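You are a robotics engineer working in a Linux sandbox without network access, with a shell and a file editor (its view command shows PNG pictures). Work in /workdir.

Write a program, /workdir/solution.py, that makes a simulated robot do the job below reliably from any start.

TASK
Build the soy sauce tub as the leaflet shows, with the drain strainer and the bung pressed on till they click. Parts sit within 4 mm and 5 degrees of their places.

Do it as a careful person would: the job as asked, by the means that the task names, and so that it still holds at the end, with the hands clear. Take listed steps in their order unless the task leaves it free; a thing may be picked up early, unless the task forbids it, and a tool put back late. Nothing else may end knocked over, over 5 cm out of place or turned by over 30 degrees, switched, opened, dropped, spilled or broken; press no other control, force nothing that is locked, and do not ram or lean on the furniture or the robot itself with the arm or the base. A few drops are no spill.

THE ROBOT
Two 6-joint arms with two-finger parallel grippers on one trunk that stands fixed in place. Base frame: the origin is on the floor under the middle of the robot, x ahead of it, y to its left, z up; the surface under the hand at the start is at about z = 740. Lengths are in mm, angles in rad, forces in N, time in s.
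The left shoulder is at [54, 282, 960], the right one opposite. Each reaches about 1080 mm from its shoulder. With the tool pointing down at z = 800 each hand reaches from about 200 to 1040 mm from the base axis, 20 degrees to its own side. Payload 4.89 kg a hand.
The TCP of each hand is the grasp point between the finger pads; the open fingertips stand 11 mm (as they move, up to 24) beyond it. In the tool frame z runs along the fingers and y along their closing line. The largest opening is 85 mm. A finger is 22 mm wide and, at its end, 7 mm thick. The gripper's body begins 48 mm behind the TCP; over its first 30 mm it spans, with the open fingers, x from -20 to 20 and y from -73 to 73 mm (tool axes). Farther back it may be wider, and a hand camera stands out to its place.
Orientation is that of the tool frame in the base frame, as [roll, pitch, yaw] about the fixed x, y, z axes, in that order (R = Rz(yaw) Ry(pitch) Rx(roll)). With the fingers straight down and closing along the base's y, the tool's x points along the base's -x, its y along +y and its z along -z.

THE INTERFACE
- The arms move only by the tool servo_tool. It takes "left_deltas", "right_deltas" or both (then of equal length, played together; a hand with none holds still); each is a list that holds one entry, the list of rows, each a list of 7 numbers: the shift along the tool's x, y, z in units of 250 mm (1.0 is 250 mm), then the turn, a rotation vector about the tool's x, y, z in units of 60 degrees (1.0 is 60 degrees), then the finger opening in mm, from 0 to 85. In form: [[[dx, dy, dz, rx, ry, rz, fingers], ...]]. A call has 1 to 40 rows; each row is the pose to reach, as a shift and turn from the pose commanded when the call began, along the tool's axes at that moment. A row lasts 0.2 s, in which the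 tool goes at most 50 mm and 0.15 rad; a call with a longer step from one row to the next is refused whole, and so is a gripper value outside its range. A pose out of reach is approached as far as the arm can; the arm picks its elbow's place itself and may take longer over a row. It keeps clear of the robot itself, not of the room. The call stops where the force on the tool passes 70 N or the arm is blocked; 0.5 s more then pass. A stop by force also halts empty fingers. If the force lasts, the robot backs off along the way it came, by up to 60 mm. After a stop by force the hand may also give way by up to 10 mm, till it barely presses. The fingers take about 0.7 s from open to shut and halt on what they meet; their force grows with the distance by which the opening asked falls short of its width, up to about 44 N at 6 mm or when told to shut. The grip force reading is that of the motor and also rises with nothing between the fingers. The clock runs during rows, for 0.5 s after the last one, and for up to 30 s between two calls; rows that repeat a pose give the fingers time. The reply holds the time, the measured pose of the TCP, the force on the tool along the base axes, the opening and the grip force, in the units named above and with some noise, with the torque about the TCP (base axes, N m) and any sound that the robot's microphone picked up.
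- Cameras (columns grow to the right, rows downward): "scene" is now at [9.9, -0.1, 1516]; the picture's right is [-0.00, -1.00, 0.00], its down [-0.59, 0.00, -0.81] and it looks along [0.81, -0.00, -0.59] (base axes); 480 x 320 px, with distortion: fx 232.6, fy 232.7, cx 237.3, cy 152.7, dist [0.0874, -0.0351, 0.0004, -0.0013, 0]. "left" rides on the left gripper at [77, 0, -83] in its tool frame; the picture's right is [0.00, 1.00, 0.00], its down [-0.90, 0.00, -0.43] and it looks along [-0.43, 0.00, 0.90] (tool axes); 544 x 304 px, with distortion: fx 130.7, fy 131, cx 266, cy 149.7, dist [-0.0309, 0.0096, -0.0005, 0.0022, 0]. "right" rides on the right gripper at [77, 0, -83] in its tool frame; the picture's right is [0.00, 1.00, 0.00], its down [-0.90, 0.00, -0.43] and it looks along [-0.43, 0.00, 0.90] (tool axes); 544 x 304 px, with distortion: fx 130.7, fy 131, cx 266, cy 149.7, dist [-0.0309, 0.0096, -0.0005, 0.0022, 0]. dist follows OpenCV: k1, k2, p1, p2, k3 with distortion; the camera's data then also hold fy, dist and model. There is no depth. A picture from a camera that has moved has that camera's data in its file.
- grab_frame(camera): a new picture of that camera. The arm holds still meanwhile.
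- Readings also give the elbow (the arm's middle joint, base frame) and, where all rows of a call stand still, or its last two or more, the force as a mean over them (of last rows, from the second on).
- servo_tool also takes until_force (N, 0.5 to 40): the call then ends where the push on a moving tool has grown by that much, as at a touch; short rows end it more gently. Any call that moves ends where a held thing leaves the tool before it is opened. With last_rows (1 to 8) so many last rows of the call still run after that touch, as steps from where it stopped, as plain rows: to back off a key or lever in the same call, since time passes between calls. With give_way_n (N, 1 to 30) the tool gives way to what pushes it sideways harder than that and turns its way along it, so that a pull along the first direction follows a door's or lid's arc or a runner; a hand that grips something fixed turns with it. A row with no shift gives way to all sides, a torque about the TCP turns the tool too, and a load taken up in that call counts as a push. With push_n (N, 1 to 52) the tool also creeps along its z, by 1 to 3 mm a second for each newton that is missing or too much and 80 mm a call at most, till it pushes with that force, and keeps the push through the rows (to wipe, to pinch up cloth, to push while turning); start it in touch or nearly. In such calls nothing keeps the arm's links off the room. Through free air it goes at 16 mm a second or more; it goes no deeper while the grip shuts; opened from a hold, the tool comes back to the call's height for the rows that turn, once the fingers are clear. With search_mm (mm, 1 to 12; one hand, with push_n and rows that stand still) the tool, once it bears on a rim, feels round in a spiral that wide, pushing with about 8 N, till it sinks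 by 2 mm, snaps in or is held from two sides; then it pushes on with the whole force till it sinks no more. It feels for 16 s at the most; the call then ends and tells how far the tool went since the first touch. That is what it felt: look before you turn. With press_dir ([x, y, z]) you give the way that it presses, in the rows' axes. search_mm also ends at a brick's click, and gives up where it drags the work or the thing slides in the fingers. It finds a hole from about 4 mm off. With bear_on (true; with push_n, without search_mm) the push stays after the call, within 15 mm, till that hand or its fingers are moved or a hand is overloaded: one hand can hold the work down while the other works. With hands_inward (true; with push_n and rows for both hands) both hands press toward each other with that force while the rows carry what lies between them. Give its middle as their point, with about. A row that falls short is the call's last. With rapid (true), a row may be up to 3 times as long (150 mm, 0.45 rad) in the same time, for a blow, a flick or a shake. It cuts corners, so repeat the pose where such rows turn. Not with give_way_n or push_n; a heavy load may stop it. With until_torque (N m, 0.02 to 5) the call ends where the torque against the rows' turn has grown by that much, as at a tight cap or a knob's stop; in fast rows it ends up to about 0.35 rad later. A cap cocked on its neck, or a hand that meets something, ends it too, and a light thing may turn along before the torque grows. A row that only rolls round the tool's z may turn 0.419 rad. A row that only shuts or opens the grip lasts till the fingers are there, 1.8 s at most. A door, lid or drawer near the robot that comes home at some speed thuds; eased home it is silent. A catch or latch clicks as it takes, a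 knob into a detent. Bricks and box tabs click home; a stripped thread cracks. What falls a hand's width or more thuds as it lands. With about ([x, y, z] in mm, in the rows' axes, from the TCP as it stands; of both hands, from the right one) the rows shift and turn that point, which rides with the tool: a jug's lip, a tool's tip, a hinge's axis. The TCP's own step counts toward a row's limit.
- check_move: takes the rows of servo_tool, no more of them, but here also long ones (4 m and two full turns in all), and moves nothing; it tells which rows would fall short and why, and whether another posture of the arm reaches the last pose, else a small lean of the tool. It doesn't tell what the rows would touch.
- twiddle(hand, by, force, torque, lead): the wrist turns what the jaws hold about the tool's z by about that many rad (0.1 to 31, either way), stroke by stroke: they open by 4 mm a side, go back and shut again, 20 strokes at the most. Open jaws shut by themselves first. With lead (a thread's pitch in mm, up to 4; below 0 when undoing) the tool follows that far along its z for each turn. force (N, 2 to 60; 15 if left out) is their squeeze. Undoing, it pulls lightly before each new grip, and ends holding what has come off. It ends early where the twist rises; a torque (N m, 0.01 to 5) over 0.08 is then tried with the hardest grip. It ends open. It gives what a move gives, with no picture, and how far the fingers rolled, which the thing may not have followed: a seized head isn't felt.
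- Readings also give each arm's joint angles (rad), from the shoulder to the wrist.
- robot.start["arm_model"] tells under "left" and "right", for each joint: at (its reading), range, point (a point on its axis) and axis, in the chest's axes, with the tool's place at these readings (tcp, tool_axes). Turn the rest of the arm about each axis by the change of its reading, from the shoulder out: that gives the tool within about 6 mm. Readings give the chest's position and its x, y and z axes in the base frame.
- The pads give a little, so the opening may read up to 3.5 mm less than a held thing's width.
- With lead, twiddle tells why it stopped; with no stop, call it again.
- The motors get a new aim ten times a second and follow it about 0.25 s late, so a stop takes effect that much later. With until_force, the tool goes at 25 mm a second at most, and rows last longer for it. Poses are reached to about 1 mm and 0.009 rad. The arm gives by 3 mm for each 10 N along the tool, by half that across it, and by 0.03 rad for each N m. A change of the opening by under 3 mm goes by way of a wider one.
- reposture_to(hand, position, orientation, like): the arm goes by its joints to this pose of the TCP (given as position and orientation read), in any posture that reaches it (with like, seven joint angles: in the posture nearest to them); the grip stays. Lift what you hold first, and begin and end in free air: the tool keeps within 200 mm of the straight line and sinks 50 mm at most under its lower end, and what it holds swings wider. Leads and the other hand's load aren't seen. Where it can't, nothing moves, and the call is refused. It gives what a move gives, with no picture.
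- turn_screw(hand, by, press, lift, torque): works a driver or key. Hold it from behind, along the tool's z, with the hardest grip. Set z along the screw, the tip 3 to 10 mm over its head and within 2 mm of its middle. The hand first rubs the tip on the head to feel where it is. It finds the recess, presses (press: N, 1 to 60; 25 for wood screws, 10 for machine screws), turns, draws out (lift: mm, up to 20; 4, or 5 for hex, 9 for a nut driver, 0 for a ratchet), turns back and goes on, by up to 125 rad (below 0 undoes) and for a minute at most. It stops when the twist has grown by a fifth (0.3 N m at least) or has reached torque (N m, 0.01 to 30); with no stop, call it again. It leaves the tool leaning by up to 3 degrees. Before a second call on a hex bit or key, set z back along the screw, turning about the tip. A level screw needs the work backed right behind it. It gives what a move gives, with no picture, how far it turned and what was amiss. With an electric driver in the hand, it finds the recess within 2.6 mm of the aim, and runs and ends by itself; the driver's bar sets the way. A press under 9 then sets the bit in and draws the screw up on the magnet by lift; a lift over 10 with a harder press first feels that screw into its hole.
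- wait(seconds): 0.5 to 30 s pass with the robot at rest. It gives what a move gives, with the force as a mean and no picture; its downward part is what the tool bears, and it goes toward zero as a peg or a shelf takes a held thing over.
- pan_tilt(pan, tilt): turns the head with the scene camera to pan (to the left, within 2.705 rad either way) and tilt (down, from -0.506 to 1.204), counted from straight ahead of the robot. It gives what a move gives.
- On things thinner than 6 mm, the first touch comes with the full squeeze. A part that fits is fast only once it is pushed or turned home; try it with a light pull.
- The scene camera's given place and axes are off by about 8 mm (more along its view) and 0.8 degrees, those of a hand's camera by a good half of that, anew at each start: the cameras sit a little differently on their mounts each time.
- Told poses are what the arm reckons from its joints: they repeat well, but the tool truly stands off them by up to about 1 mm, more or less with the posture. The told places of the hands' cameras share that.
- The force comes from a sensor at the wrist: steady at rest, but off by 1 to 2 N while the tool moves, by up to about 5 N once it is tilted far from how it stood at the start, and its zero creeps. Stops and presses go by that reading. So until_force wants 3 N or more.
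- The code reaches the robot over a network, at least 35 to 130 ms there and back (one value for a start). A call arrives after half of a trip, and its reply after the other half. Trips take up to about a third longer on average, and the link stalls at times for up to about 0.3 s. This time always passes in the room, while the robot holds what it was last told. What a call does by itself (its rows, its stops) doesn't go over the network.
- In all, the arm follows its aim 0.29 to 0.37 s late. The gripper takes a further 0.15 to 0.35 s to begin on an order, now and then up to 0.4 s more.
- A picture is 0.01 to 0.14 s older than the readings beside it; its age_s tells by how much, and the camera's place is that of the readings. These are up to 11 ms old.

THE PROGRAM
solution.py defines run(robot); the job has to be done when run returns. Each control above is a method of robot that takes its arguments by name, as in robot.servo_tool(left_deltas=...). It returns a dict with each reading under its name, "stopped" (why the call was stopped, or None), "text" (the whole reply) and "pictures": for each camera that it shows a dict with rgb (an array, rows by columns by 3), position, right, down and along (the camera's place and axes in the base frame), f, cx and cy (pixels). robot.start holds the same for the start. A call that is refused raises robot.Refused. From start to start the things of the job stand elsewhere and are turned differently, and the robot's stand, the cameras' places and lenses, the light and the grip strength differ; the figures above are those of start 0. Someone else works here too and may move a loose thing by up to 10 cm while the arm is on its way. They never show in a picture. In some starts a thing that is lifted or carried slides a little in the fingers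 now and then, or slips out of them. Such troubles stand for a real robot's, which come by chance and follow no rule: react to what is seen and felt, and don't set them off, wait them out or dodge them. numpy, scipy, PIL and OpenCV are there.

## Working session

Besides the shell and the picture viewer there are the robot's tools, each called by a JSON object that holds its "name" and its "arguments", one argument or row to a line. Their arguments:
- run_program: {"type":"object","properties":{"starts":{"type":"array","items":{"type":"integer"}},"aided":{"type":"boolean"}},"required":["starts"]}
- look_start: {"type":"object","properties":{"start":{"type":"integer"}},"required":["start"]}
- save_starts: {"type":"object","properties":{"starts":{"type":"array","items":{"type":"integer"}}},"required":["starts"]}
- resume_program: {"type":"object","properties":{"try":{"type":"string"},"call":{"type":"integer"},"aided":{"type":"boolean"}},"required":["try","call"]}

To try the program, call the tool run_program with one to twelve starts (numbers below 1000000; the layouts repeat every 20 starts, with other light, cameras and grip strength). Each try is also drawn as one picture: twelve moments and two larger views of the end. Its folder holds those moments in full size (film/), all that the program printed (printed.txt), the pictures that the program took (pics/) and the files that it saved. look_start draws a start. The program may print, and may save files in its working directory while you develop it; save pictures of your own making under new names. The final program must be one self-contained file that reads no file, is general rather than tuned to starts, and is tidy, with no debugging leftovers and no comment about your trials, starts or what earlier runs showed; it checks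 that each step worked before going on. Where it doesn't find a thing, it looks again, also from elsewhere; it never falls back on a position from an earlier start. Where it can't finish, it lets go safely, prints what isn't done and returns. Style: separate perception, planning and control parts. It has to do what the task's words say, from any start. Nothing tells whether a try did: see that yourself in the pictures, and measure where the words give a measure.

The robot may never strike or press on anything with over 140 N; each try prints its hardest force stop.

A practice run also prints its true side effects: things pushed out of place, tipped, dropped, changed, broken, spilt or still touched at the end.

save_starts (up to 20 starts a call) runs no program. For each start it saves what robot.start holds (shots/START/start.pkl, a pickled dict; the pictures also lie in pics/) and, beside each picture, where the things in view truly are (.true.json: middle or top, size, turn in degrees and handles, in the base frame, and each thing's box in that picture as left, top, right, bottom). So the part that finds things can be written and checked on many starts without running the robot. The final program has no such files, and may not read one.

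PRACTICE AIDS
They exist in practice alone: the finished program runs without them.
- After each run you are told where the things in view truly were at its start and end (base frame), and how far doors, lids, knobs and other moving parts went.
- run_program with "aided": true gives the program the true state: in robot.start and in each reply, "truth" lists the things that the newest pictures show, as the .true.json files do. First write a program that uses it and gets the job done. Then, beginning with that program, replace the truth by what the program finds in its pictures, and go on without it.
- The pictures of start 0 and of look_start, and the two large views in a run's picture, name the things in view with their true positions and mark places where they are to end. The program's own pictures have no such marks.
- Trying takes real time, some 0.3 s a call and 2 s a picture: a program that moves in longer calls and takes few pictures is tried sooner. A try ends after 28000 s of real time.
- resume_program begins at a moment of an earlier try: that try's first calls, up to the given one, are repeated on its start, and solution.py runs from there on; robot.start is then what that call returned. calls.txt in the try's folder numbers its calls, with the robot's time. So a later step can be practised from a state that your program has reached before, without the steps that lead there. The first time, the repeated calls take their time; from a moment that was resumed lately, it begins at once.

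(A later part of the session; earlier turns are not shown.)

```bash
cd /workdir && cat src/a_head.py src/b_kit.py
```

```text
"""Builds the soy sauce tub of the leaflet with two arms.

The file has five parts: geometry, the shapes of the kit, perception, planning and control, and the job
itself. Lengths are in mm, forces in N and angles in degrees; poses are 4 x 4 matrices.
"""
import collections
import functools
import itertools
import re

import cv2
import numpy as np
from scipy import fft, ndimage
from scipy.optimize import linear_sum_assignment
from scipy.spatial.transform import Rotation


# ======================================================================================================
# Geometry
# ======================================================================================================

def shift(x=0.0, y=0.0, z=0.0):
    pose = np.eye(4)
    pose[:3, 3] = x, y, z
    return pose


def turn(x=0.0, y=0.0, z=0.0):
    """The turn with this rotation vector."""
    pose = np.eye(4)
    pose[:3, :3] = Rotation.from_rotvec([x, y, z], degrees=True).as_matrix()
    return pose


def nudge(six):
    return shift(*six[:3]) @ turn(*six[3:])


def inverse(pose):
    result = np.eye(4)
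    result[:3, :3] = pose[:3, :3].T
    result[:3, 3] = -pose[:3, :3].T @ pose[:3, 3]
    return result


def apply(pose, points):
    return np.asarray(points, float) @ pose[:3, :3].T + pose[:3, 3]


def apply_all(poses, points):
    return points @ poses[:, :3, :3].transpose(0, 2, 1) + poses[:, None, :3, 3]


def rotation_vector(pose):
    return Rotation.from_matrix(pose[:3, :3]).as_rotvec(degrees=True)


def difference(first, second):
    """The six numbers that nudge the first pose onto the second."""
    step = inverse(first) @ second
    return np.r_[step[:3, 3], rotation_vector(step)]


def blend(first, second, share):
    return first @ nudge(share * difference(first, second))


def heading(pose):
    return np.degrees(np.arctan2(pose[1, 0], pose[0, 0]))


def tilt(pose):
    return np.degrees(np.arccos(np.clip(pose[2, 2], -1, 1)))


def wrapped(angle, period=360.0):
    return (angle + period / 2) % period - period / 2


def upright(x, y, z, yaw=0.0):
    return shift(x, y, z) @ turn(z=yaw)


def raised(pose, height):
    return shift(z=height) @ pose


def unit(vectors):
    return vectors / np.maximum(np.linalg.norm(vectors, axis=-1, keepdims=True), 1e-9)


def scattered(points, count):
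    """So many of the points, far from each other."""
    chosen, distances = [], np.linalg.norm(points - points.mean(0), axis=1)
    for _ in range(count):
        chosen.append(points[distances.argmax()])
        distances = np.minimum(distances if len(chosen) > 1 else np.inf, np.linalg.norm(points - chosen[-1], axis=1))
    return np.array(chosen)


def around(point, reach):
    """The square area (x0, x1, y0, y1) round the point."""
    return point[0] - reach, point[0] + reach, point[1] - reach, point[1] + reach


def circle(radius, corners=32):
    angles = np.arange(corners) * 2 * np.pi / corners
    return radius * np.c_[np.cos(angles), np.sin(angles)]


def rectangle(x0, x1, y0, y1):
    return np.array([(x0, y0), (x1, y0), (x1, y1), (x0, y1)], float)


def at_height(polygon, z):
    return np.c_[polygon, np.full(len(polygon), float(z))]


class Block:
    """A convex solid between two counter-clockwise polygons with as many corners each."""

    def __init__(self, polygon, z0, z1, top=None, pose=np.eye(4)):
        self.low = apply(pose, at_height(polygon, z0))
        self.high = apply(pose, at_height(polygon if top is None else top, z1))
        self.sides = unit(np.cross(np.roll(self.low, -1, 0) - self.low, self.high - self.low))
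        self.up = pose[:3, 2]
        self.normals = np.vstack([self.sides, -self.up, self.up])
        self.offsets = np.sum(self.normals * np.vstack([self.low, self.low[0], self.high[0]]), 1)

    def edges(self):
        """Each edge as its two ends and the normals of the two faces that meet in it."""
        for i, side in enumerate(self.sides):
            j = (i + 1) % len(self.sides)
            yield self.low[i], self.low[j], side, -self.up
            yield self.high[i], self.high[j], side, self.up
            yield self.low[j], self.high[j], side, self.sides[j]

    def depth(self, points):
        """How far the points lie inside; negative outside."""
        return np.min(self.offsets - points @ self.normals.T, axis=-1)

    def skin(self, spacing):
        """Points over the whole surface, about that far apart."""
        def patch(a, b, c, d):
            u = np.linspace(0, 1, 2 + int(max(np.linalg.norm(b - a), np.linalg.norm(d - c)) / spacing))
            v = np.linspace(0, 1, 2 + int(max(np.linalg.norm(c - a), np.linalg.norm(d - b)) / spacing))
            near, far = a + np.outer(u, b - a), c + np.outer(u, d - c)
            return (near + v[:, None, None] * (far - near)).reshape(-1, 3)

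        low, high, count = self.low, self.high, len(self.low)
        patches = [patch(low[i - 1], low[i], high[i - 1], high[i]) for i in range(count)]
        patches += [patch(cap[i], cap[i + 1], cap[-1 - i], cap[-2 - i])
                    for cap in (low, high) for i in range((count - 1) // 2)]
        points = np.vstack(patches)
        return points[np.unique(np.round(points / spacing * 1.5), axis=0, return_index=True)[1]]

    def hides(self, points, eye):
        """Which of the points this solid hides from the eye."""
        room = self.offsets - 0.15 - points @ self.normals.T
        rate = (eye - points) @ self.normals.T
        cross = room / np.where(np.abs(rate) < 1e-9, 1e-9, rate)
        enter = np.where(rate <= -1e-9, cross, 0).max(1)
        leave = np.where(rate > -1e-9, cross, 1).min(1)
        return np.maximum(enter, 0) < np.minimum(leave, 1)


def box(x0, x1, y0, y1, z0, z1):
    return Block(rectangle(x0, x1, y0, y1), z0, z1)


def cylinder(radius, z0, z1, top_radius=None, pose=np.eye(4)):
    return Block(circle(radius), z0, z1, circle(top_radius or radius), pose)


def ring(inner, outer, z0, z1, pose=np.eye(4), pieces=32):
    inside, outside = circle(inner, pieces), circle(outer, pieces)
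    return [Block(np.array([inside[i - 1], outside[i - 1], outside[i], inside[i]]), z0, z1, pose=pose)
            for i in range(pieces)]


class Shape:
    """A rigid thing as points along its edges: those of its blocks, and outlines that lie on its faces.

    An outline is (polygon, pose, contrast), counter-clockwise in the x-y plane of its pose and seen from
    +z. Its contrast is 1 where it is darker inside, -1 where it is brighter inside and 0 where unknown.
    """

    def __init__(self, blocks=(), outlines=(), hidden=(), spacing=2.0):
        self.blocks, self.shown = list(blocks) + list(hidden), len(blocks)
        rows = []

        def add(start, end, first, second, smooth, contrast):
            length = np.linalg.norm(end - start)
            count = max(1, int(round(length / spacing)))
            margin = 1.2 / length if length > 6 and count > 1 else 0.5 / count
            for share in np.linspace(margin, 1 - margin, count):
                rows.append(np.r_[start + share * (end - start), (end - start) / length, first, second,
                                  smooth, contrast])

        for block in blocks:
            for start, end, first, second in block.edges():
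                add(start, end, first, second, first @ second > 0.88, 0)
        for polygon, pose, contrast in outlines:
            corners = apply(pose, at_height(polygon, 0))
            for start, end in zip(corners, np.roll(corners, -1, 0)):
                add(start, end, pose[:3, 2], pose[:3, 2], False, contrast)
        rows = np.array(rows)
        points, first, second = rows[:, :3], rows[:, 6:9], rows[:, 9:12]
        joined = np.zeros(len(rows), bool)
        for block in self.blocks:
            joined |= block.depth(points + 0.3 * first - 0.1 * second) > 0.02
            joined |= block.depth(points + 0.3 * second - 0.1 * first) > 0.02
        rows = rows[~joined]
        self.points, self.tangents, self.first, self.second = np.split(rows[:, :12], 4, axis=1)
        self.smooth, self.contrast = rows[:, 12] > 0, rows[:, 13]
        self.radius = np.linalg.norm(self.points, axis=1).max()
        self.bounds = box(*np.c_[self.points.min(0) - 0.5, self.points.max(0) + 0.5].ravel())

    def visible(self, eye):
        """Which edge points show from this place in the shape's own frame."""
        sight = unit(eye - self.points)
        first, second = np.sum(sight * self.first, 1), np.sum(sight * self.second, 1)
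        seen = np.where(self.smooth, first * second < 0, np.maximum(first, second) > 0.05)
        for block in self.blocks:
            seen[seen] = ~block.hides(self.points[seen], eye)
        return seen


# ======================================================================================================
# The hand and the kit
# ======================================================================================================

CAMERA, PADS = np.array([77.0, 0.0, -83.0, 1.0]), shift(z=14)


def finger_length(gap):
    """How far the fingertips stand beyond the TCP at this opening."""
    return np.interp(gap, [0, 10, 20, 30, 40, 50, 60, 70, 85], [24, 24, 23.5, 22.6, 21.4, 19.9, 17.9, 15.5, 11])


def gripper_blocks(gap, spare=0.0):
    """The gripper in the tool's frame, with its fingers oversize by `spare`."""
    half, tip = gap / 2, finger_length(gap)
    blocks = [box(-21, 21, -64 - gap / 8, 64 + gap / 8, -140, -46)]
    for pose in (turn(), turn(z=180)):
        pad = rectangle(-11 - spare, 11 + spare, half - spare / 3, half + 8 + 2 * spare)
        blocks.append(Block(pad, -48, tip + spare, pose=pose))
        blocks.append(Block(rectangle(-21, 21, max(half - 25, 0), half + 45), -48, tip - 36,
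                            rectangle(-15, 15, half + 1, half + 22), pose))
    return blocks


@functools.cache
def hand_skin(gap, coarseness=1):
    """Points on the gripper, its camera and the wrist, in the tool's frame."""
    body, *fingers = gripper_blocks(gap)
    bulk = [body, box(38, 105, -18, 18, -115, -73), Block(circle(42, 12), -250, -74)]
    return np.vstack([block.skin(spacing * coarseness)
                      for blocks, spacing in ((fingers[::2], 3.5), (fingers[1::2], 7), (bulk, 11)) for block in blocks])


def droop(middle, angle, swivel=0.0):
    """In the tool's frame: the turn about the pads of a hoop, with its middle there, that hangs from its wall."""
    return PADS @ turn(np.sign(middle[1]) * angle, swivel) @ inverse(PADS)


class Grip:
    """Ways to hold a part across one width: the tool's poses in the part's frame, and how ill each holds.
    Fingers that hold the part stop at the gap `least` or before."""

    def __init__(self, width, tools, costs, room, least=None):
        self.width, self.tools, self.costs = width, np.array(tools), np.array(costs, float)
        self.opening, self.release = round(width + room), round(width + 7)
        self.least = least or max(width - 3.5, width / 2)


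def from_above(width, low, middle=(0, 0), headings=range(0, 360, 15), room=14, max_lean=50):
    """Grips on an upright part: the fingers close round `middle` along one of the headings, and their tips go
    no lower than `low`. The hand may lean about the closing line."""
    tools, costs = [], []
    for lean, heading_ in itertools.product(range(-max_lean, max_lean + 1, 5), headings):
        back = finger_length(width) - (9 - 11 * abs(np.sin(np.radians(lean)))) / np.cos(np.radians(lean))
        tools.append(upright(*middle, low + 9, heading_ - 90) @ turn(y=180 + lean) @ shift(z=-back))
        costs.append(max(65 - np.linalg.norm((tools[-1] @ CAMERA)[:2] - middle), 0) / 3)
    return Grip(width, tools, costs, room)


def from_all_round(skin, width, line, headings=(0,)):
    """Grips from every side on a part with that skin: the fingers close along the y axis of the pose `line`,
    which may be turned by the headings about the part's z. The more of the pads bears, the better they hold."""
    tools, costs, tip = [], [], finger_length(width)
    for flip, angle, depth in itertools.product((0, 180), range(0, 360, 10), (9, 6, 3, 0, -3, -6, -9)):
        tool = line @ turn(z=flip) @ turn(y=angle) @ shift(z=depth - tip)
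        x, y, z = apply(inverse(tool), skin).T
        between = y[(np.abs(x) < 11) & (z < tip) & (z > tip - 30) & (np.abs(y) < width / 2 + 12)]
        bearing = min(np.sum(between > width / 2 - 2), np.sum(between < 2 - width / 2))
        if bearing >= 5 and np.abs(between).max() < width / 2 + 1.5:
            tools += [turn(z=heading_) @ tool for heading_ in headings]
            costs += [20 + 150 / np.sqrt(bearing)] * len(headings)
    return Grip(width, tools, costs, 16)


def rough_grips(kind, pose):
    """Grips from above on a part at that pose, which needn't be square to its faces: it may turn as the fingers
    close. The places where the two pads bear have to lie about opposite each other."""
    skin, found = apply(pose, kind.fine_skin), {}
    ways = [turn(z=yaw) @ turn(y=180 + lean) @ turn(x=cant)
            for yaw in HALF_ROUND for lean in range(-45, 46, 15) for cant in (-15, 0, 15)]
    for spot, way in itertools.product(apply(pose, scattered(kind.core, 16)), ways):
        local = (skin - spot) @ way[:3, :3]
        local = local[np.all(np.abs(local) < (11, 40, 35), 1)]
        for depth in (1, 6):
            between = local[local[:, 2] < depth]
            if len(between) < 20:
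                continue
            low, high = between[:, 1].min(), between[:, 1].max()
            first, second = between[between[:, 1] < low + 1.2][:, ::2], between[between[:, 1] > high - 1.2][:, ::2]
            apart = np.maximum(first.min(0) - second.max(0), second.min(0) - first.max(0))
            slant = np.linalg.norm(np.maximum(0, apart))
            width = 4 * int((high - low) / 4 + 0.9)
            if slant < 0.4 * width and width < 60 and all(np.any((np.abs(pad[:, 0]) < 8) & (pad[:, 1] < depth - 4))
                                                          for pad in (first, second)):
                tool = inverse(pose) @ shift(*spot) @ way @ shift(0, (low + high) / 2, depth - finger_length(width))
                cost = (50 + 60 * slant / width + 200 / np.sqrt(min(len(first), len(second)))
                        + np.linalg.norm(spot - apply(pose, kind.middle)) / 5)
                found.setdefault(width, []).extend([(tool, cost), (tool @ turn(z=180), cost)])
    return [Grip(width, *zip(*options), 10, min(4, width / 3)) for width, options in found.items()]


class Kind:
    """A sort of thing. The origin of a part is on the face that it rests on when built in.

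    symmetry is the least turn about z that leaves it the same, 0 for a round part; height is that of its
    origin above the tray, as it is laid out. grips are those for the upright part. For a fallen one, lines
    are the arguments of further grips, and rests the turns in which it may be laid down to be gripped anew.
    """

    def __init__(self, name, shape, colour, symmetry, height=0.0, grips=(), lines=(), rests=(turn(),), flips=()):
        self.name, self.shape, self.colour, self.symmetry = name, shape, colour, symmetry
        self.laid_out, self.grips, self.lines = shift(z=height), list(grips), lines
        self.skin = np.vstack([block.skin(5) for block in shape.blocks])
        self.middle = (self.skin.min(0) + self.skin.max(0)) / 2
        self.core = np.vstack([0.5 * (corners + corners.mean(0)) for block in shape.blocks[:shape.shown]
                               for corners in [np.vstack([block.low, block.high])]])
        self.flips = [shift(*self.middle) @ flip @ shift(*-self.middle) for flip in (turn(), *flips)]
        self.rests = [self.resting(rest) for rest in rests]

    def fine_skin(self):
        return np.vstack([block.skin(2) for block in self.shape.blocks])

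    def all_grips(self):
        return self.grips + [from_all_round(self.fine_skin, *line) for line in self.lines]

    def resting(self, pose):
        """The pose, shifted so that the part's middle is over the origin and its lowest point at height 0."""
        centred = shift(*-apply(pose, self.middle)) @ pose
        return raised(centred, -apply(centred, self.skin)[:, 2].min())

    def is_alike(self, pose, other, distance=4.0, angle=5.0):
        """Whether two poses of the part are that near each other, as far as its symmetry lets one tell."""
        step = inverse(other) @ pose
        spin = abs(wrapped(heading(step), self.symmetry)) if self.symmetry else 0
        return np.linalg.norm(apply(step, self.middle) - self.middle) < distance and max(tilt(step), spin) < angle


class Thing:
    """One thing: where it was last seen, the kind of thing that carries it and the step that built it in."""

    def __init__(self, kind, pose, on=None):
        self.kind, self.pose, self.on, self.step = kind, pose, on, None

    @property
    def middle(self):
        return apply(self.pose, self.kind.middle)

    @property
    def stands(self):
        return tilt(self.pose) < 3

    @property
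    def racked(self):
        return self.kind is STAVE and self.on is STAVE_TRAY and self.stands


TABLE, TRAY = 740.0, 750.0
BOARD_TOP, DRUM_TOP, STAVE_STEP, STAVE_TOP = 14.0, 72.0, 82.0, 110.0
SLOT_RADIUS, DISH_PLACE, DRUM_RADIUS, SPIGOT_HEIGHT = 64.0, -124.7, 83.0, 44.0
GROOVES, GROOVE_TOP = (30.0, 125.0), 24.0
ALL_ROUND, HALF_ROUND = range(0, 360, 15), range(0, 180, 15)
ALONG_X, ALONG_Z = turn(z=90), turn(x=90)

# Colours as the mean and the spread of tint, coolness and lightness, counted from those of the drum's top.
TEAL = (-0.316, 0.22, 0.41), (0.035, 0.05, 0.25)
PINE = (-0.142, 0.01, 0.5), (0.025, 0.05, 0.3)
YELLOW_WOOD = (-0.088, -0.135, 0.02), (0.028, 0.07, 0.36)
ORANGE_WOOD = (-0.046, -0.075, 0.0), (0.034, 0.08, 0.42)
RED_WOOD = (0.0, 0.04, -0.15), (0.028, 0.1, 0.42)
DARK_WOOD = (0.005, 0.11, -0.52), (0.05, 0.14, 0.4)
STEEL = (-0.145, 0.2, 0.35), (0.025, 0.11, 0.32)
CHINA = (-0.132, 0.245, 0.55), (0.02, 0.06, 0.3)
COPPER = (0.01, -0.38, -0.2), (0.045, 0.2, 0.34)


def slot_pose(angle):
    """Where a stave stands in the tub; angle 0 is opposite the spigot."""
    return turn(z=angle) @ shift(SLOT_RADIUS, 0, DRUM_TOP)


def rack_places(tray):
    """Where the staves are laid out in the grooves of their tray."""
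    return [tray @ shift(x, y, GROOVE_TOP) for x in GROOVES for y in range(-120, 121, 48)]


def stave_section(radius):
    """A stave's cross-section where its outer face has this radius in the tub."""
    angles = np.linspace(-1, 1, 5) * (np.radians(15) - 0.5 / radius)
    return np.vstack([(-5.5, -15.1), radius * np.c_[np.cos(angles), np.sin(angles)] - (SLOT_RADIUS, 0), (-5.5, 15.1)])


def hoop(name, radius, height, low):
    """A hoop is held by its wall."""
    grips = [from_above(3, low, radius * point, (angle, angle + 180), 10, 20)
             for angle, point in zip(ALL_ROUND, circle(1, len(ALL_ROUND)))]
    return Kind(name, Shape(ring(radius - 1, radius + 1, 0, height), spacing=4), COPPER, 0, 0, grips,
                [(3, shift(0, radius, height / 2), ALL_ROUND)])


TABLE_TOP = box(570, 1330, -670, 550, 700, TABLE)
LEAFLET_SPACE = Block(rectangle(975, 1250, -285, 240), TABLE, 1010, rectangle(1131, 1250, -285, 240))
MORTISES = [(rectangle(-5.5, 5.5, -10.5, 10.5), slot_pose(angle), 1) for angle in range(0, 360, 30)]
SPIGOT_HOLE = (rectangle(-7, 7, -7, 7), shift(-DRUM_RADIUS, 0, SPIGOT_HEIGHT) @ turn(y=-90), 1)
MORTISE_RING = Shape(outlines=MORTISES, spacing=2.5)
TUB_FRONT = Shape([box(-161, -60, -89, 89, 0, BOARD_TOP)], [SPIGOT_HOLE],
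                  [box(-100, 89, -89.5, 89.5, 0, BOARD_TOP + 0.5), cylinder(DRUM_RADIUS, BOARD_TOP, DRUM_TOP)],
                  spacing=3)

TUB = Kind("tub bottom", Shape([box(-161, 89, -89, 89, 0, BOARD_TOP), cylinder(DRUM_RADIUS, BOARD_TOP, DRUM_TOP),
                                cylinder(8, DRUM_TOP, 81)] + ring(22.6, 25.4, BOARD_TOP, 20, shift(DISH_PLACE), 16),
                               MORTISES + [SPIGOT_HOLE], spacing=3), RED_WOOD, 360)
BOARD = Shape([box(-165, 165, -145, 145, 0, 10)], spacing=7)
STAVE_TRAY = Kind("stave tray", Shape(BOARD.blocks
                                      + [box(x + side - 4, x + side + 4, -145, 145, 10, GROOVE_TOP)
                                         for x in GROOVES for side in (-9.75, 9.75)], spacing=7), PINE, 360)
HOOP_TRAY = Kind("hoop tray", Shape([box(-164, 164, -144, 144, 0, 10), box(-25, 25, -73, -65, 10, 18),
                                     box(-25, 25, -103, -95, 10, 18)] + ring(7, 12, 10, 28, shift(-100, -85), 12),
                                    spacing=5), PINE, 360)
TRAYS = STAVE_TRAY, HOOP_TRAY

STAVE = Kind("stave", Shape([Block(stave_section(74), 0, STAVE_STEP), Block(stave_section(69.3), STAVE_STEP, STAVE_TOP),
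                             box(-5, 5, -10, 10, -14, 0)]),
             YELLOW_WOOD, 360, 14, [from_above(11, STAVE_STEP + 3, headings=(0, 180), room=13)],
             [(11, shift(z=97) @ ALONG_X), (34.6, shift(0, 0, 97))]
             + [line for z in (25, 65) for line in ((15.7, shift(2.15, 0, z) @ ALONG_X), (36.8, shift(3, 0, z)))],
             (turn(y=-90), turn(y=90)), (turn(x=180), turn(y=180), turn(z=180)))
ON_STAVE = from_above(0, STAVE_TOP, headings=(0, 180)).tools
STRAINER = Kind("drain strainer", Shape([cylinder(18, 0, 22), cylinder(18, 22, 27.5, 14.5)],
                                        [(circle(8.5, 16), turn(x=180), 0)]),
                STEEL, 0, 0, [from_above(36, 4)],
                [(36, shift(z=12), HALF_ROUND), (27.5, shift(z=13.75) @ ALONG_Z)], (turn(), turn(y=90)),
                (turn(x=180), turn(x=90), turn(y=90)))
DISH = Kind("drip dish", Shape([cylinder(19, 0, 14, 24)], [(circle(21.5), shift(z=14), 0)]),
            CHINA, 0, 0, [from_above(48, 6.5)], [(48, shift(z=10), HALF_ROUND)], (turn(), turn(y=60)), (turn(x=180),))
SPIGOT = Kind("spigot", Shape([box(-48, 0, -11, 11, -10, 10), box(0, 30, -6.5, 6.5, -6.5, 6.5)],
                              [(circle(5.5, 16), shift(-20, 0, 10), 1)]),
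              DARK_WOOD, 360, 18.2, [from_above(22, -7, (-28, 0), (90, 270))],
              [line for x in (-34, -16) for line in ((22, shift(x)), (20, shift(x) @ ALONG_Z))],
              (turn(), turn(y=-90), turn(x=90), turn(x=-90), turn(x=180)), (turn(x=90), turn(x=180), turn(x=-90)))
KEY = Kind("spigot key", Shape([box(-5, 5, -16, 16, 0, 18), cylinder(4.8, -18, 0)]),
           DARK_WOOD, 180, 18, [from_above(10, 3, headings=(0, 180)), from_above(32, 3, headings=(90, 270))],
           [(32, shift(z=9)), (10, shift(z=9) @ ALONG_X)], (turn(y=90), turn(x=90)))
BROAD_HOOP = hoop("broad hoop", 77, 26, 9)
NARROW_HOOP = hoop("narrow hoop", 72.5, 16, 6)
HOOPS = BROAD_HOOP, NARROW_HOOP
LID = Kind("lid", Shape([cylinder(55, -6, 0), cylinder(70, 0, 8), box(36, 48, -45, 45, 8, 26),
                         box(-48, -36, -45, 45, 8, 26)], [(circle(9, 16), shift(z=8), 0)], spacing=3),
           ORANGE_WOOD, 180, 6, [from_above(12, 11, (x, 0), (0, 180)) for x in (-42, 42)],
           [(12, shift(42, y, 18) @ ALONG_X, (0, 180)) for y in (-28, 0, 28)])
BUNG = Kind("bung", Shape([cylinder(8, -12, 0), cylinder(14, 0, 15.5), cylinder(14, 15.5, 18.5, 8)]),
            DARK_WOOD, 0, 12, [from_above(28, 4)],
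            [(28, shift(z=8), HALF_ROUND), (30.5, shift(z=3.25) @ ALONG_Z)], (turn(), turn(y=90)), (turn(x=180),))
PARTS = {LID: 1, BROAD_HOOP: 1, NARROW_HOOP: 1, DISH: 1, BUNG: 1, SPIGOT: 1, STRAINER: 1, KEY: 1, STAVE: 12}
```

```bash
cd /workdir && sed -n 1,360p src/c_see.py
```

```text
# ======================================================================================================
# Perception
# ======================================================================================================

def log_colour(rgb):
    """Tint, coolness and lightness; the first two change little with the shading."""
    return np.log(rgb + 0.02) @ np.float32([[1, 0, 0], [-1.5, -1.25, 1], [0.5, 1, 0]])


class Camera:
    """What is learnt about a hand's camera: how far it sits off its told place, and how it shows the drum."""

    def __init__(self):
        self.mount_error = np.zeros(6)
        self.drum_colour, self.colour_doubt = np.array([0.14, -0.2, -0.9]), np.array([0.05, 0.1, 0.2])


class View:
    """One picture of a hand's camera, with where the camera and the tool were."""

    def __init__(self, picture, tool, gap, camera):
        self.rgb = np.asarray(picture["rgb"], np.float32) / 255
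        self.light = self.rgb ** 2.2
        self.told = shift(*picture["position"])
        axes = np.array([picture["right"], picture["down"], picture["along"]], float).T
        self.told[:3, :3] = Rotation.from_matrix(axes).as_matrix()
        self.focal = np.array([picture["f"], picture.get("fy", picture["f"])])
        self.middle = np.array([picture["cx"], picture["cy"]]) - 0.5
        self.distortion = np.asarray(picture.get("dist", np.zeros(5)), float)
        self.tool, self.gripper = tool, gripper_blocks(gap, 1.5)
        self.camera = camera

    @property
    def pose(self):
        return self.told @ nudge(self.camera.mount_error)

    def pixels(self, points):
        """Where points given in the camera's frame fall in the picture."""
        depth = np.maximum(points[..., 2], 1e-3)
        x, y = np.clip(points[..., 0] / depth, -3, 3), np.clip(points[..., 1] / depth, -3, 3)
        k1, k2, p1, p2, k3 = self.distortion
        r2 = x * x + y * y
        radial = 1 + r2 * (k1 + r2 * (k2 + r2 * k3))
        bent = np.stack([x * radial + 2 * p1 * x * y + p2 * (r2 + 2 * x * x),
                         y * radial + p1 * (r2 + 2 * y * y) + 2 * p2 * x * y], -1)
        return bent * self.focal + self.middle

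    def project(self, points):
        return self.pixels(apply(inverse(self.pose), points))

    def shows(self, points, border=4):
        """Which points of the base frame are in the picture and not behind the gripper."""
        pixels = self.project(points)
        seen = np.all((pixels > border) & (pixels < np.array(self.rgb.shape[1::-1]) - 1 - border), -1)
        to_tool = inverse(self.tool)
        local, eye = apply(to_tool, points), apply(to_tool, self.pose[:3, 3])
        for block in self.gripper:
            seen[seen] = ~block.hides(local[seen], eye)
        return seen

    def colour(self, points):
        pixels = self.project(np.asarray(points, float)).astype(np.float32).reshape(1, -1, 2)
        return cv2.remap(self.rgb, pixels, None, cv2.INTER_LINEAR)[0]

    def likeness(self, rgb, colour):
        """From 0 to 1: how well these samples of the picture go with the colour."""
        off = log_colour(rgb) - np.float32(self.camera.drum_colour + colour[0])
        return 1 / (1 + (off ** 2 @ np.float32(np.hypot(colour[1], self.camera.colour_doubt) ** -2) / 6) ** 2)


def unscreened(points, eye, screens, seen):
    """Takes from the points marked as seen those that lie behind one of the screens: (shape, pose)."""
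    for shape, pose in screens:
        back = inverse(pose)
        local, local_eye = apply(back, points), apply(back, eye)
        behind = seen & shape.bounds.hides(local, local_eye)
        if behind.any():
            seen[behind] = ~np.any([block.hides(local[behind], local_eye) for block in shape.blocks], 0)
    return seen


class Edges:
    """The edges of one picture that lie near those of a shape, searched across them."""

    STEP = 0.25

    def __init__(self, view, shape, pose, reach, screens=()):
        """pose is the shape's pose in the base frame, reach the search distance in pixels; screens are
        (shape, pose) of other things that may stand in the way."""
        camera = view.pose
        world = apply(pose, shape.points)
        seen = shape.visible(apply(inverse(pose), camera[:3, 3]))
        seen[seen] = view.shows(world[seen])
        seen = unscreened(world, camera[:3, 3], screens, seen)
        self.view, self.index, self.points = view, np.flatnonzero(seen), shape.points[seen]
        self.found, self.across = np.zeros((0, 2)), np.zeros((0, 2))
        self.weight, self.strength = np.zeros(0), np.zeros(0)
        if seen.any():
            self._search(shape, inverse(camera) @ pose, reach)

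    def _search(self, shape, in_camera, reach):
        view = self.view
        pixels = view.pixels(apply(in_camera, self.points))
        along = view.pixels(apply(in_camera, self.points + shape.tangents[self.index])) - pixels
        scale = np.linalg.norm(along, axis=1)
        along = unit(along)
        self.across = np.c_[-along[:, 1], along[:, 0]]
        offsets = np.arange(-reach - 1, reach + 1.01, self.STEP)
        profile = 0
        for side in (-0.7, 0, 0.7):
            grid = (pixels + side * along)[:, None] + offsets[None, :, None] * self.across[:, None]
            profile = profile + cv2.remap(view.light, grid.astype(np.float32), None, cv2.INTER_CUBIC) / 3
        slope, offsets = profile[:, 6:] - profile[:, :-6], offsets[3:-3]
        slope = slope / (np.maximum(profile.mean(1, keepdims=True), 0) + 0.004) ** 0.55
        strength = np.linalg.norm(slope, axis=2)
        strength[shape.contrast[self.index, None] * slope.sum(2) < 0] = 0
        inner = strength[:, 1:-1]
        peaks = (inner >= strength[:, :-2]) & (inner > strength[:, 2:])
        merit = np.sqrt(inner) * peaks * np.exp(-0.5 * (offsets[1:-1] / (0.8 * reach)) ** 2)
        rows, best = np.arange(len(pixels)), merit.argmax(1) + 1
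        before, peak, after = (strength[rows, best + k] for k in (-1, 0, 1))
        fine = np.clip(0.5 * (before - after) / np.minimum(before - 2 * peak + after, -1e-9), -1, 1)
        self.found = pixels + (offsets[best] + self.STEP * fine)[:, None] * self.across
        self.strength = peak * (merit.max(1) > 0)
        self.weight = np.clip((self.strength - 0.03) / 0.15, 0, 1) * np.minimum(1, 2 * scale)

    def misses(self, in_camera):
        """How far, in pixels, the shape's edges lie from those found, with the shape at this pose."""
        return np.sum((self.view.pixels(apply(in_camera, self.points)) - self.found) * self.across, 1)


def solve(residuals, start, spread, weights, softness):
    """Robust Gauss-Newton on pixel misses, with a Gaussian prior of that spread round zero."""
    values = np.array(start, float)
    for _ in range(4):
        misses = residuals(values)
        slopes = np.array([(residuals(values + 0.01 * step) - misses) / 0.01 for step in np.eye(len(values))])
        trust = weights / (1 + (misses / softness) ** 2) ** 2 / 0.6 ** 2
        normal = (slopes * trust) @ slopes.T + np.diag(spread ** -2.0)
        values -= np.linalg.solve(normal, (slopes * trust) @ misses + values / spread ** 2)
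    return values


class Fit:
    """The result of laying a shape onto pictures: of `count` edge points in view, they bear out the share `support`."""

    def __init__(self, pose, support, count=0):
        self.pose, self.support, self.count = pose, support, count


def best_of(fits):
    return max(fits, key=lambda fit: fit.support, default=Fit(None, 0.0))


def fit_shape(shape, views, pose, spread, reaches=(3, 2, 1.5), screens=(), about=None):
    """Refines the shape's pose. spread is how far it may be off in the six directions of its own frame, or
    of the frame `about`; reaches are the search distances in pixels, one for each round.

    Neighbouring edge points share their errors, so those of one picture count as 80 at most.
    """
    about, spread = pose if about is None else about, np.asarray(spread, float)
    free, within = spread > 0, inverse(about) @ pose
    to_camera = [inverse(view.pose) for view in views]

    def placed(values):
        six = np.zeros(6)
        six[free] = values
        return about @ nudge(six) @ within

    def residuals(values):
        now = placed(values)
        return np.concatenate([edge.misses(frame @ now) for edge, frame in zip(edges, to_camera)])

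    values = np.zeros(free.sum())
    for reach in reaches:
        edges = [Edges(view, shape, placed(values), reach, screens) for view in views]
        if sum(len(edge.weight) for edge in edges) < 12:
            return Fit(pose, 0.0)
        weights = np.concatenate([edge.weight / max(1, edge.weight.sum() / 80) for edge in edges])
        values = solve(residuals, values, spread[free], weights, 0.6 * reach)
    strong = np.concatenate([edge.strength for edge in edges]) > 0.05
    return Fit(placed(values), np.mean(strong & (np.abs(residuals(values)) < 0.7)), len(strong))


def chart(views, corner, size, cell, z, colour):
    """The views laid on the level plane at height z; what truly lies at that height adds up over the views.

    Gives the edges, as complex numbers with twice the edge's direction as their angle, and the likeness to
    the colour.
    """
    coarse = np.array(size) // 4
    x, y = (corner[k] + cell * (4 * np.arange(coarse[k]) + 1.5) for k in (0, 1))
    grid = np.stack([*np.meshgrid(x, y, indexing="ij"), np.full(coarse, z)], -1)
    edges, weights = np.zeros(size, np.complex64), np.full(size, 0.02, np.float32)
    likeness = weights * np.float32(np.log(0.1))
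    for view in views:
        sight = view.pose[:3, 3] - grid
        distance = np.linalg.norm(sight, axis=-1)
        detail = view.focal[0] * sight[..., 2] / distance ** 2
        seen = view.shows(grid.reshape(-1, 3)).reshape(coarse) & (sight[..., 2] > 40)
        weight = cv2.erode((seen * np.minimum(detail, 0.4) ** 2).astype(np.float32), None)
        pixels, weight, detail = (cv2.resize(layer.astype(np.float32), size[::-1])
                                  for layer in (view.project(grid), weight, detail))
        flat = cv2.GaussianBlur(cv2.remap(view.rgb, pixels, None, cv2.INTER_LINEAR), None, 0.7)
        slope = (cv2.Sobel(flat, -1, 0, 1) + 1j * cv2.Sobel(flat, -1, 1, 0)) / 8
        faint = 0.035 * np.clip(detail * cell, 0.3, 1.5)
        edges += weight * np.sum(slope ** 2, -1) / (np.sum(np.abs(slope) ** 2, -1) + faint ** 2)
        likeness += weight * np.log(0.1 + view.likeness(flat, colour))
        weights += weight
    return ndimage.gaussian_filter(edges / weights, 0.8), np.exp(likeness / weights) - 0.1


def propose(shape, colour, rest, symmetry, views, area, count):
    """Likely poses of a shape that lies as `rest` says, turned about z and shifted within the area
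    (x0, x1, y0, y1), as (score, pose), best first. Only its level edges that show from above count."""
    points = apply(rest, shape.points)
    tangents, outward = (vectors @ rest[:3, :3].T for vectors in (shape.tangents, shape.first + shape.second))
    level = shape.visible(apply(inverse(rest), [0, 0, 1e5])) & (np.abs(tangents[:, 2]) < 0.4)
    heights = points[level, 2]
    points, tangents, outward = (rows[level, 0] + 1j * rows[level, 1] for rows in (points, tangents, outward))
    outward = (np.abs(outward) > 0.3) * np.exp(1j * np.angle(outward))
    radius = np.abs(points).max() + 5
    cell = float(np.clip(radius / 45, 1.5, 3.0))
    corner = np.array(area[::2]) - radius
    size = tuple(4 * fft.next_fast_len(int((area[k + 1] - area[k] + 2 * radius) / cell / 4) + 1) for k in (0, 2))

    def spectrum(places, values):
        cells, pattern = np.round(places / cell), np.zeros(size, np.complex64)
        np.add.at(pattern, (cells.real.astype(int), cells.imag.astype(int)), values)
        return np.conj(fft.fft2(pattern))

    layers = np.round((heights.max() - heights) / 9)
    layers = [layers == layer for layer in np.unique(layers) if np.mean(layers == layer) > 0.08]
    charts = [[fft.fft2(image) for image in chart(views, corner, size, cell, heights[layer].mean(), colour)]
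              for layer in layers]
    best, best_yaw = np.full(size, -np.inf), np.zeros(size)
    for yaw in np.linspace(0, symmetry, 1 + int(np.radians(symmetry) * radius / (2.5 * cell)), endpoint=False):
        spin, total = np.exp(1j * np.radians(yaw)), 0
        for layer, (edges, likeness) in zip(layers, charts):
            rim, out = points[layer] * spin, outward[layer] * spin
            total = total + edges * spectrum(rim, -(tangents[layer] * spin) ** 2)
            total = total + likeness * spectrum(np.r_[rim - 2 * out, rim + 4 * out], np.r_[abs(out), -0.6 * abs(out)])
        score = fft.ifft2(total).real / np.sum(layers)
        best_yaw[score > best] = yaw
        best = np.maximum(best, score)
    places = corner + cell * np.argwhere(best == ndimage.maximum_filter(best, 9))
    places = places[np.all((places >= area[::2]) & (places <= area[1::2]), 1)]
    cells = tuple(np.round((places - corner) / cell).astype(int).T)
    return [(best[cells][k], upright(*places[k], 0, best_yaw[cells][k]) @ rest)
            for k in np.argsort(-best[cells])[:count]]


def calibrate(views, tub):
    """Finds how a camera truly sits on its mount, from views of the bare tub bottom from several sides.

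    Writes that and the drum's colour into the views' camera, and returns the fit of the tub.
    """
    camera = views[0].camera
    spread = np.array([5, 5, 8, 0.6, 0.6, 0.6, 12, 12, 0.6, 4])

    def placed(values):
        return tub @ upright(*values[6:])

    def residuals(values):
        return np.concatenate([edge.misses(inverse(edge.view.told @ nudge(values[:6])) @ placed(values))
                               for edge in edges])

    def fit_alone(view):
        fits = []
        for offset in sorted(itertools.product(range(-18, 19, 9), range(-18, 19, 9), (0, -12, 12)), key=np.linalg.norm):
            start = shift(*view.pose[:3, :3] @ offset) @ tub
            fits.append(fit_shape(TUB.shape, [view], start, (8, 8, 8, 0.7, 0.7, 2), (7, 4, 2.5, 1.5)))
            if fits[-1].support > 0.75:
                break
        note("alone", len(fits), best_of(fits).support)
        return best_of(fits).pose

    values, poses = np.r_[camera.mount_error, np.zeros(4)], [fit_alone(view) for view in views]
    for softness in (2.0, 0.8, 0.5):
        edges = [Edges(view, MORTISE_RING, pose, 2) for view, pose in zip(views, poses)]
        weights = np.concatenate([edge.weight for edge in edges])
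        for factor in (3, 1):
            values = solve(residuals, values, spread, weights, factor * softness)
        camera.mount_error, poses = values[:6], [placed(values)] * len(views)
    spots = apply(placed(values), at_height(np.vstack([circle(25), circle(45)]), DRUM_TOP))
    camera.drum_colour = np.median(log_colour(np.vstack([view.colour(spots)[view.shows(spots)] for view in views])), 0)
    camera.colour_doubt = np.zeros(3)
    return Fit(placed(values), np.mean(np.abs(residuals(values)) < 0.7))


def face_front(views, tub):
    """The tub's pose turned on by whole slots, till the long end of its board is where the pictures show it."""
    poses = [tub @ turn(z=angle) for angle in range(0, 360, 30)]
    fits = [fit_shape(TUB_FRONT, views, pose, (0.5, 0.5, 0, 0, 0, 0.3), (2, 1.5)) for pose in poses]
    supports = [fit.support * fit.count / (fit.count + 20) for fit in fits]
    note("front", np.argmax(supports), np.array(supports) * 100)
    return Fit(upright(*tub[:2, 3], TABLE, heading(poses[np.argmax(supports)])), max(supports))


def nearest_views(views, point, count, showing_only=True, within=np.inf):
    def distance(view):
        return np.linalg.norm(view.pose[:3, 3] - point)

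    near = sorted((view for view in views if distance(view) < within), key=distance)
    return [view for view in near if not showing_only or view.shows(point[None])[0]][:count]


def colour_match(kind, pose, views, screens=()):
    """How well the pictures show the part's colour where its body would be."""
    points, matches = apply(pose, kind.core), []
    for view in views:
        seen = unscreened(points, view.pose[:3, 3], screens, view.shows(points))
        matches += list(view.likeness(view.colour(points), kind.colour)[seen])
    return np.mean(matches) if matches else 0.0


def clash(kind, pose, shape, other_pose):
    """Whether the part would share room with the other shape."""
    if np.linalg.norm(pose[:3, 3] - other_pose[:3, 3]) > kind.shape.radius + shape.radius:
        return False
    step = inverse(other_pose) @ pose
    for body, points in ((shape, apply(step, kind.core)), (kind.shape, apply(inverse(step), shape.points[::4]))):
        if np.mean(np.max([block.depth(points) for block in body.blocks], 0) > -1) > 0.2:
            return True
    return False


def examine(kind, pose, views, screens, spread=(3, 3, 0.3, 0, 0, 4), trust=0.0):
    """Fits the part to the pictures near that pose; spread is about its middle, along level axes that share its
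    heading. Of the support, no more than the share `trust` counts where the colour is wrong."""
    about = upright(*apply(pose, kind.middle), heading(pose))
    fit = fit_shape(kind.shape, views, pose, spread, screens=screens, about=about)
    fit.support *= min(1.0, trust + colour_match(kind, fit.pose, views, screens) / 0.6)
    return fit


def examine_held(kind, pose, view, screens, doubt):
    """Fits a part that should be at that pose in the fingers, but may have slid, swivelled or drooped there.
    doubt is 1 for a part that stood upright when it was gripped, more for others. A stave is sought only close
    by, since its long edges fit those of the others just as well."""
    pads, hangs, in_hand = view.tool @ PADS, kind in HOOPS, inverse(view.tool) @ pose
    spread = np.array([doubt, 0.3, 0.7 * doubt, 3 if hangs else 0.4, 0.6 * doubt, 0.5])
    best = fit_shape(kind.shape, [view], pose, spread, screens=screens, about=pads)
    note("in hand", best.support, difference(pose, best.pose))
    if hangs:
        guesses = [(0, angle, swivel) for angle in (3, 6, 10, 14, 19, 25) for swivel in (0, -5, 5)]
    else:
        guesses = [(sag, 0, swivel) for sag in (0, 4, 8, 13) for swivel in (0, -4, 4, -9, 9)
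                   if best.support < 0.65 and kind is not STAVE]
    bar = best.support + (0.03 if hangs else 0.12)
    for sag, angle, swivel in guesses:
        slid = raised(view.tool @ droop(in_hand[:3, 3], angle, swivel) @ in_hand, -sag)
        fit = fit_shape(kind.shape, [view], slid, (2.5, 0.6, 2.5, 3 if hangs else 1, 3, 1), screens=screens, about=pads)
        if fit.support > bar:
            best, bar = fit, fit.support
    if guesses:
        note("SLID?", best.support, difference(pose, best.pose))
    return best
```

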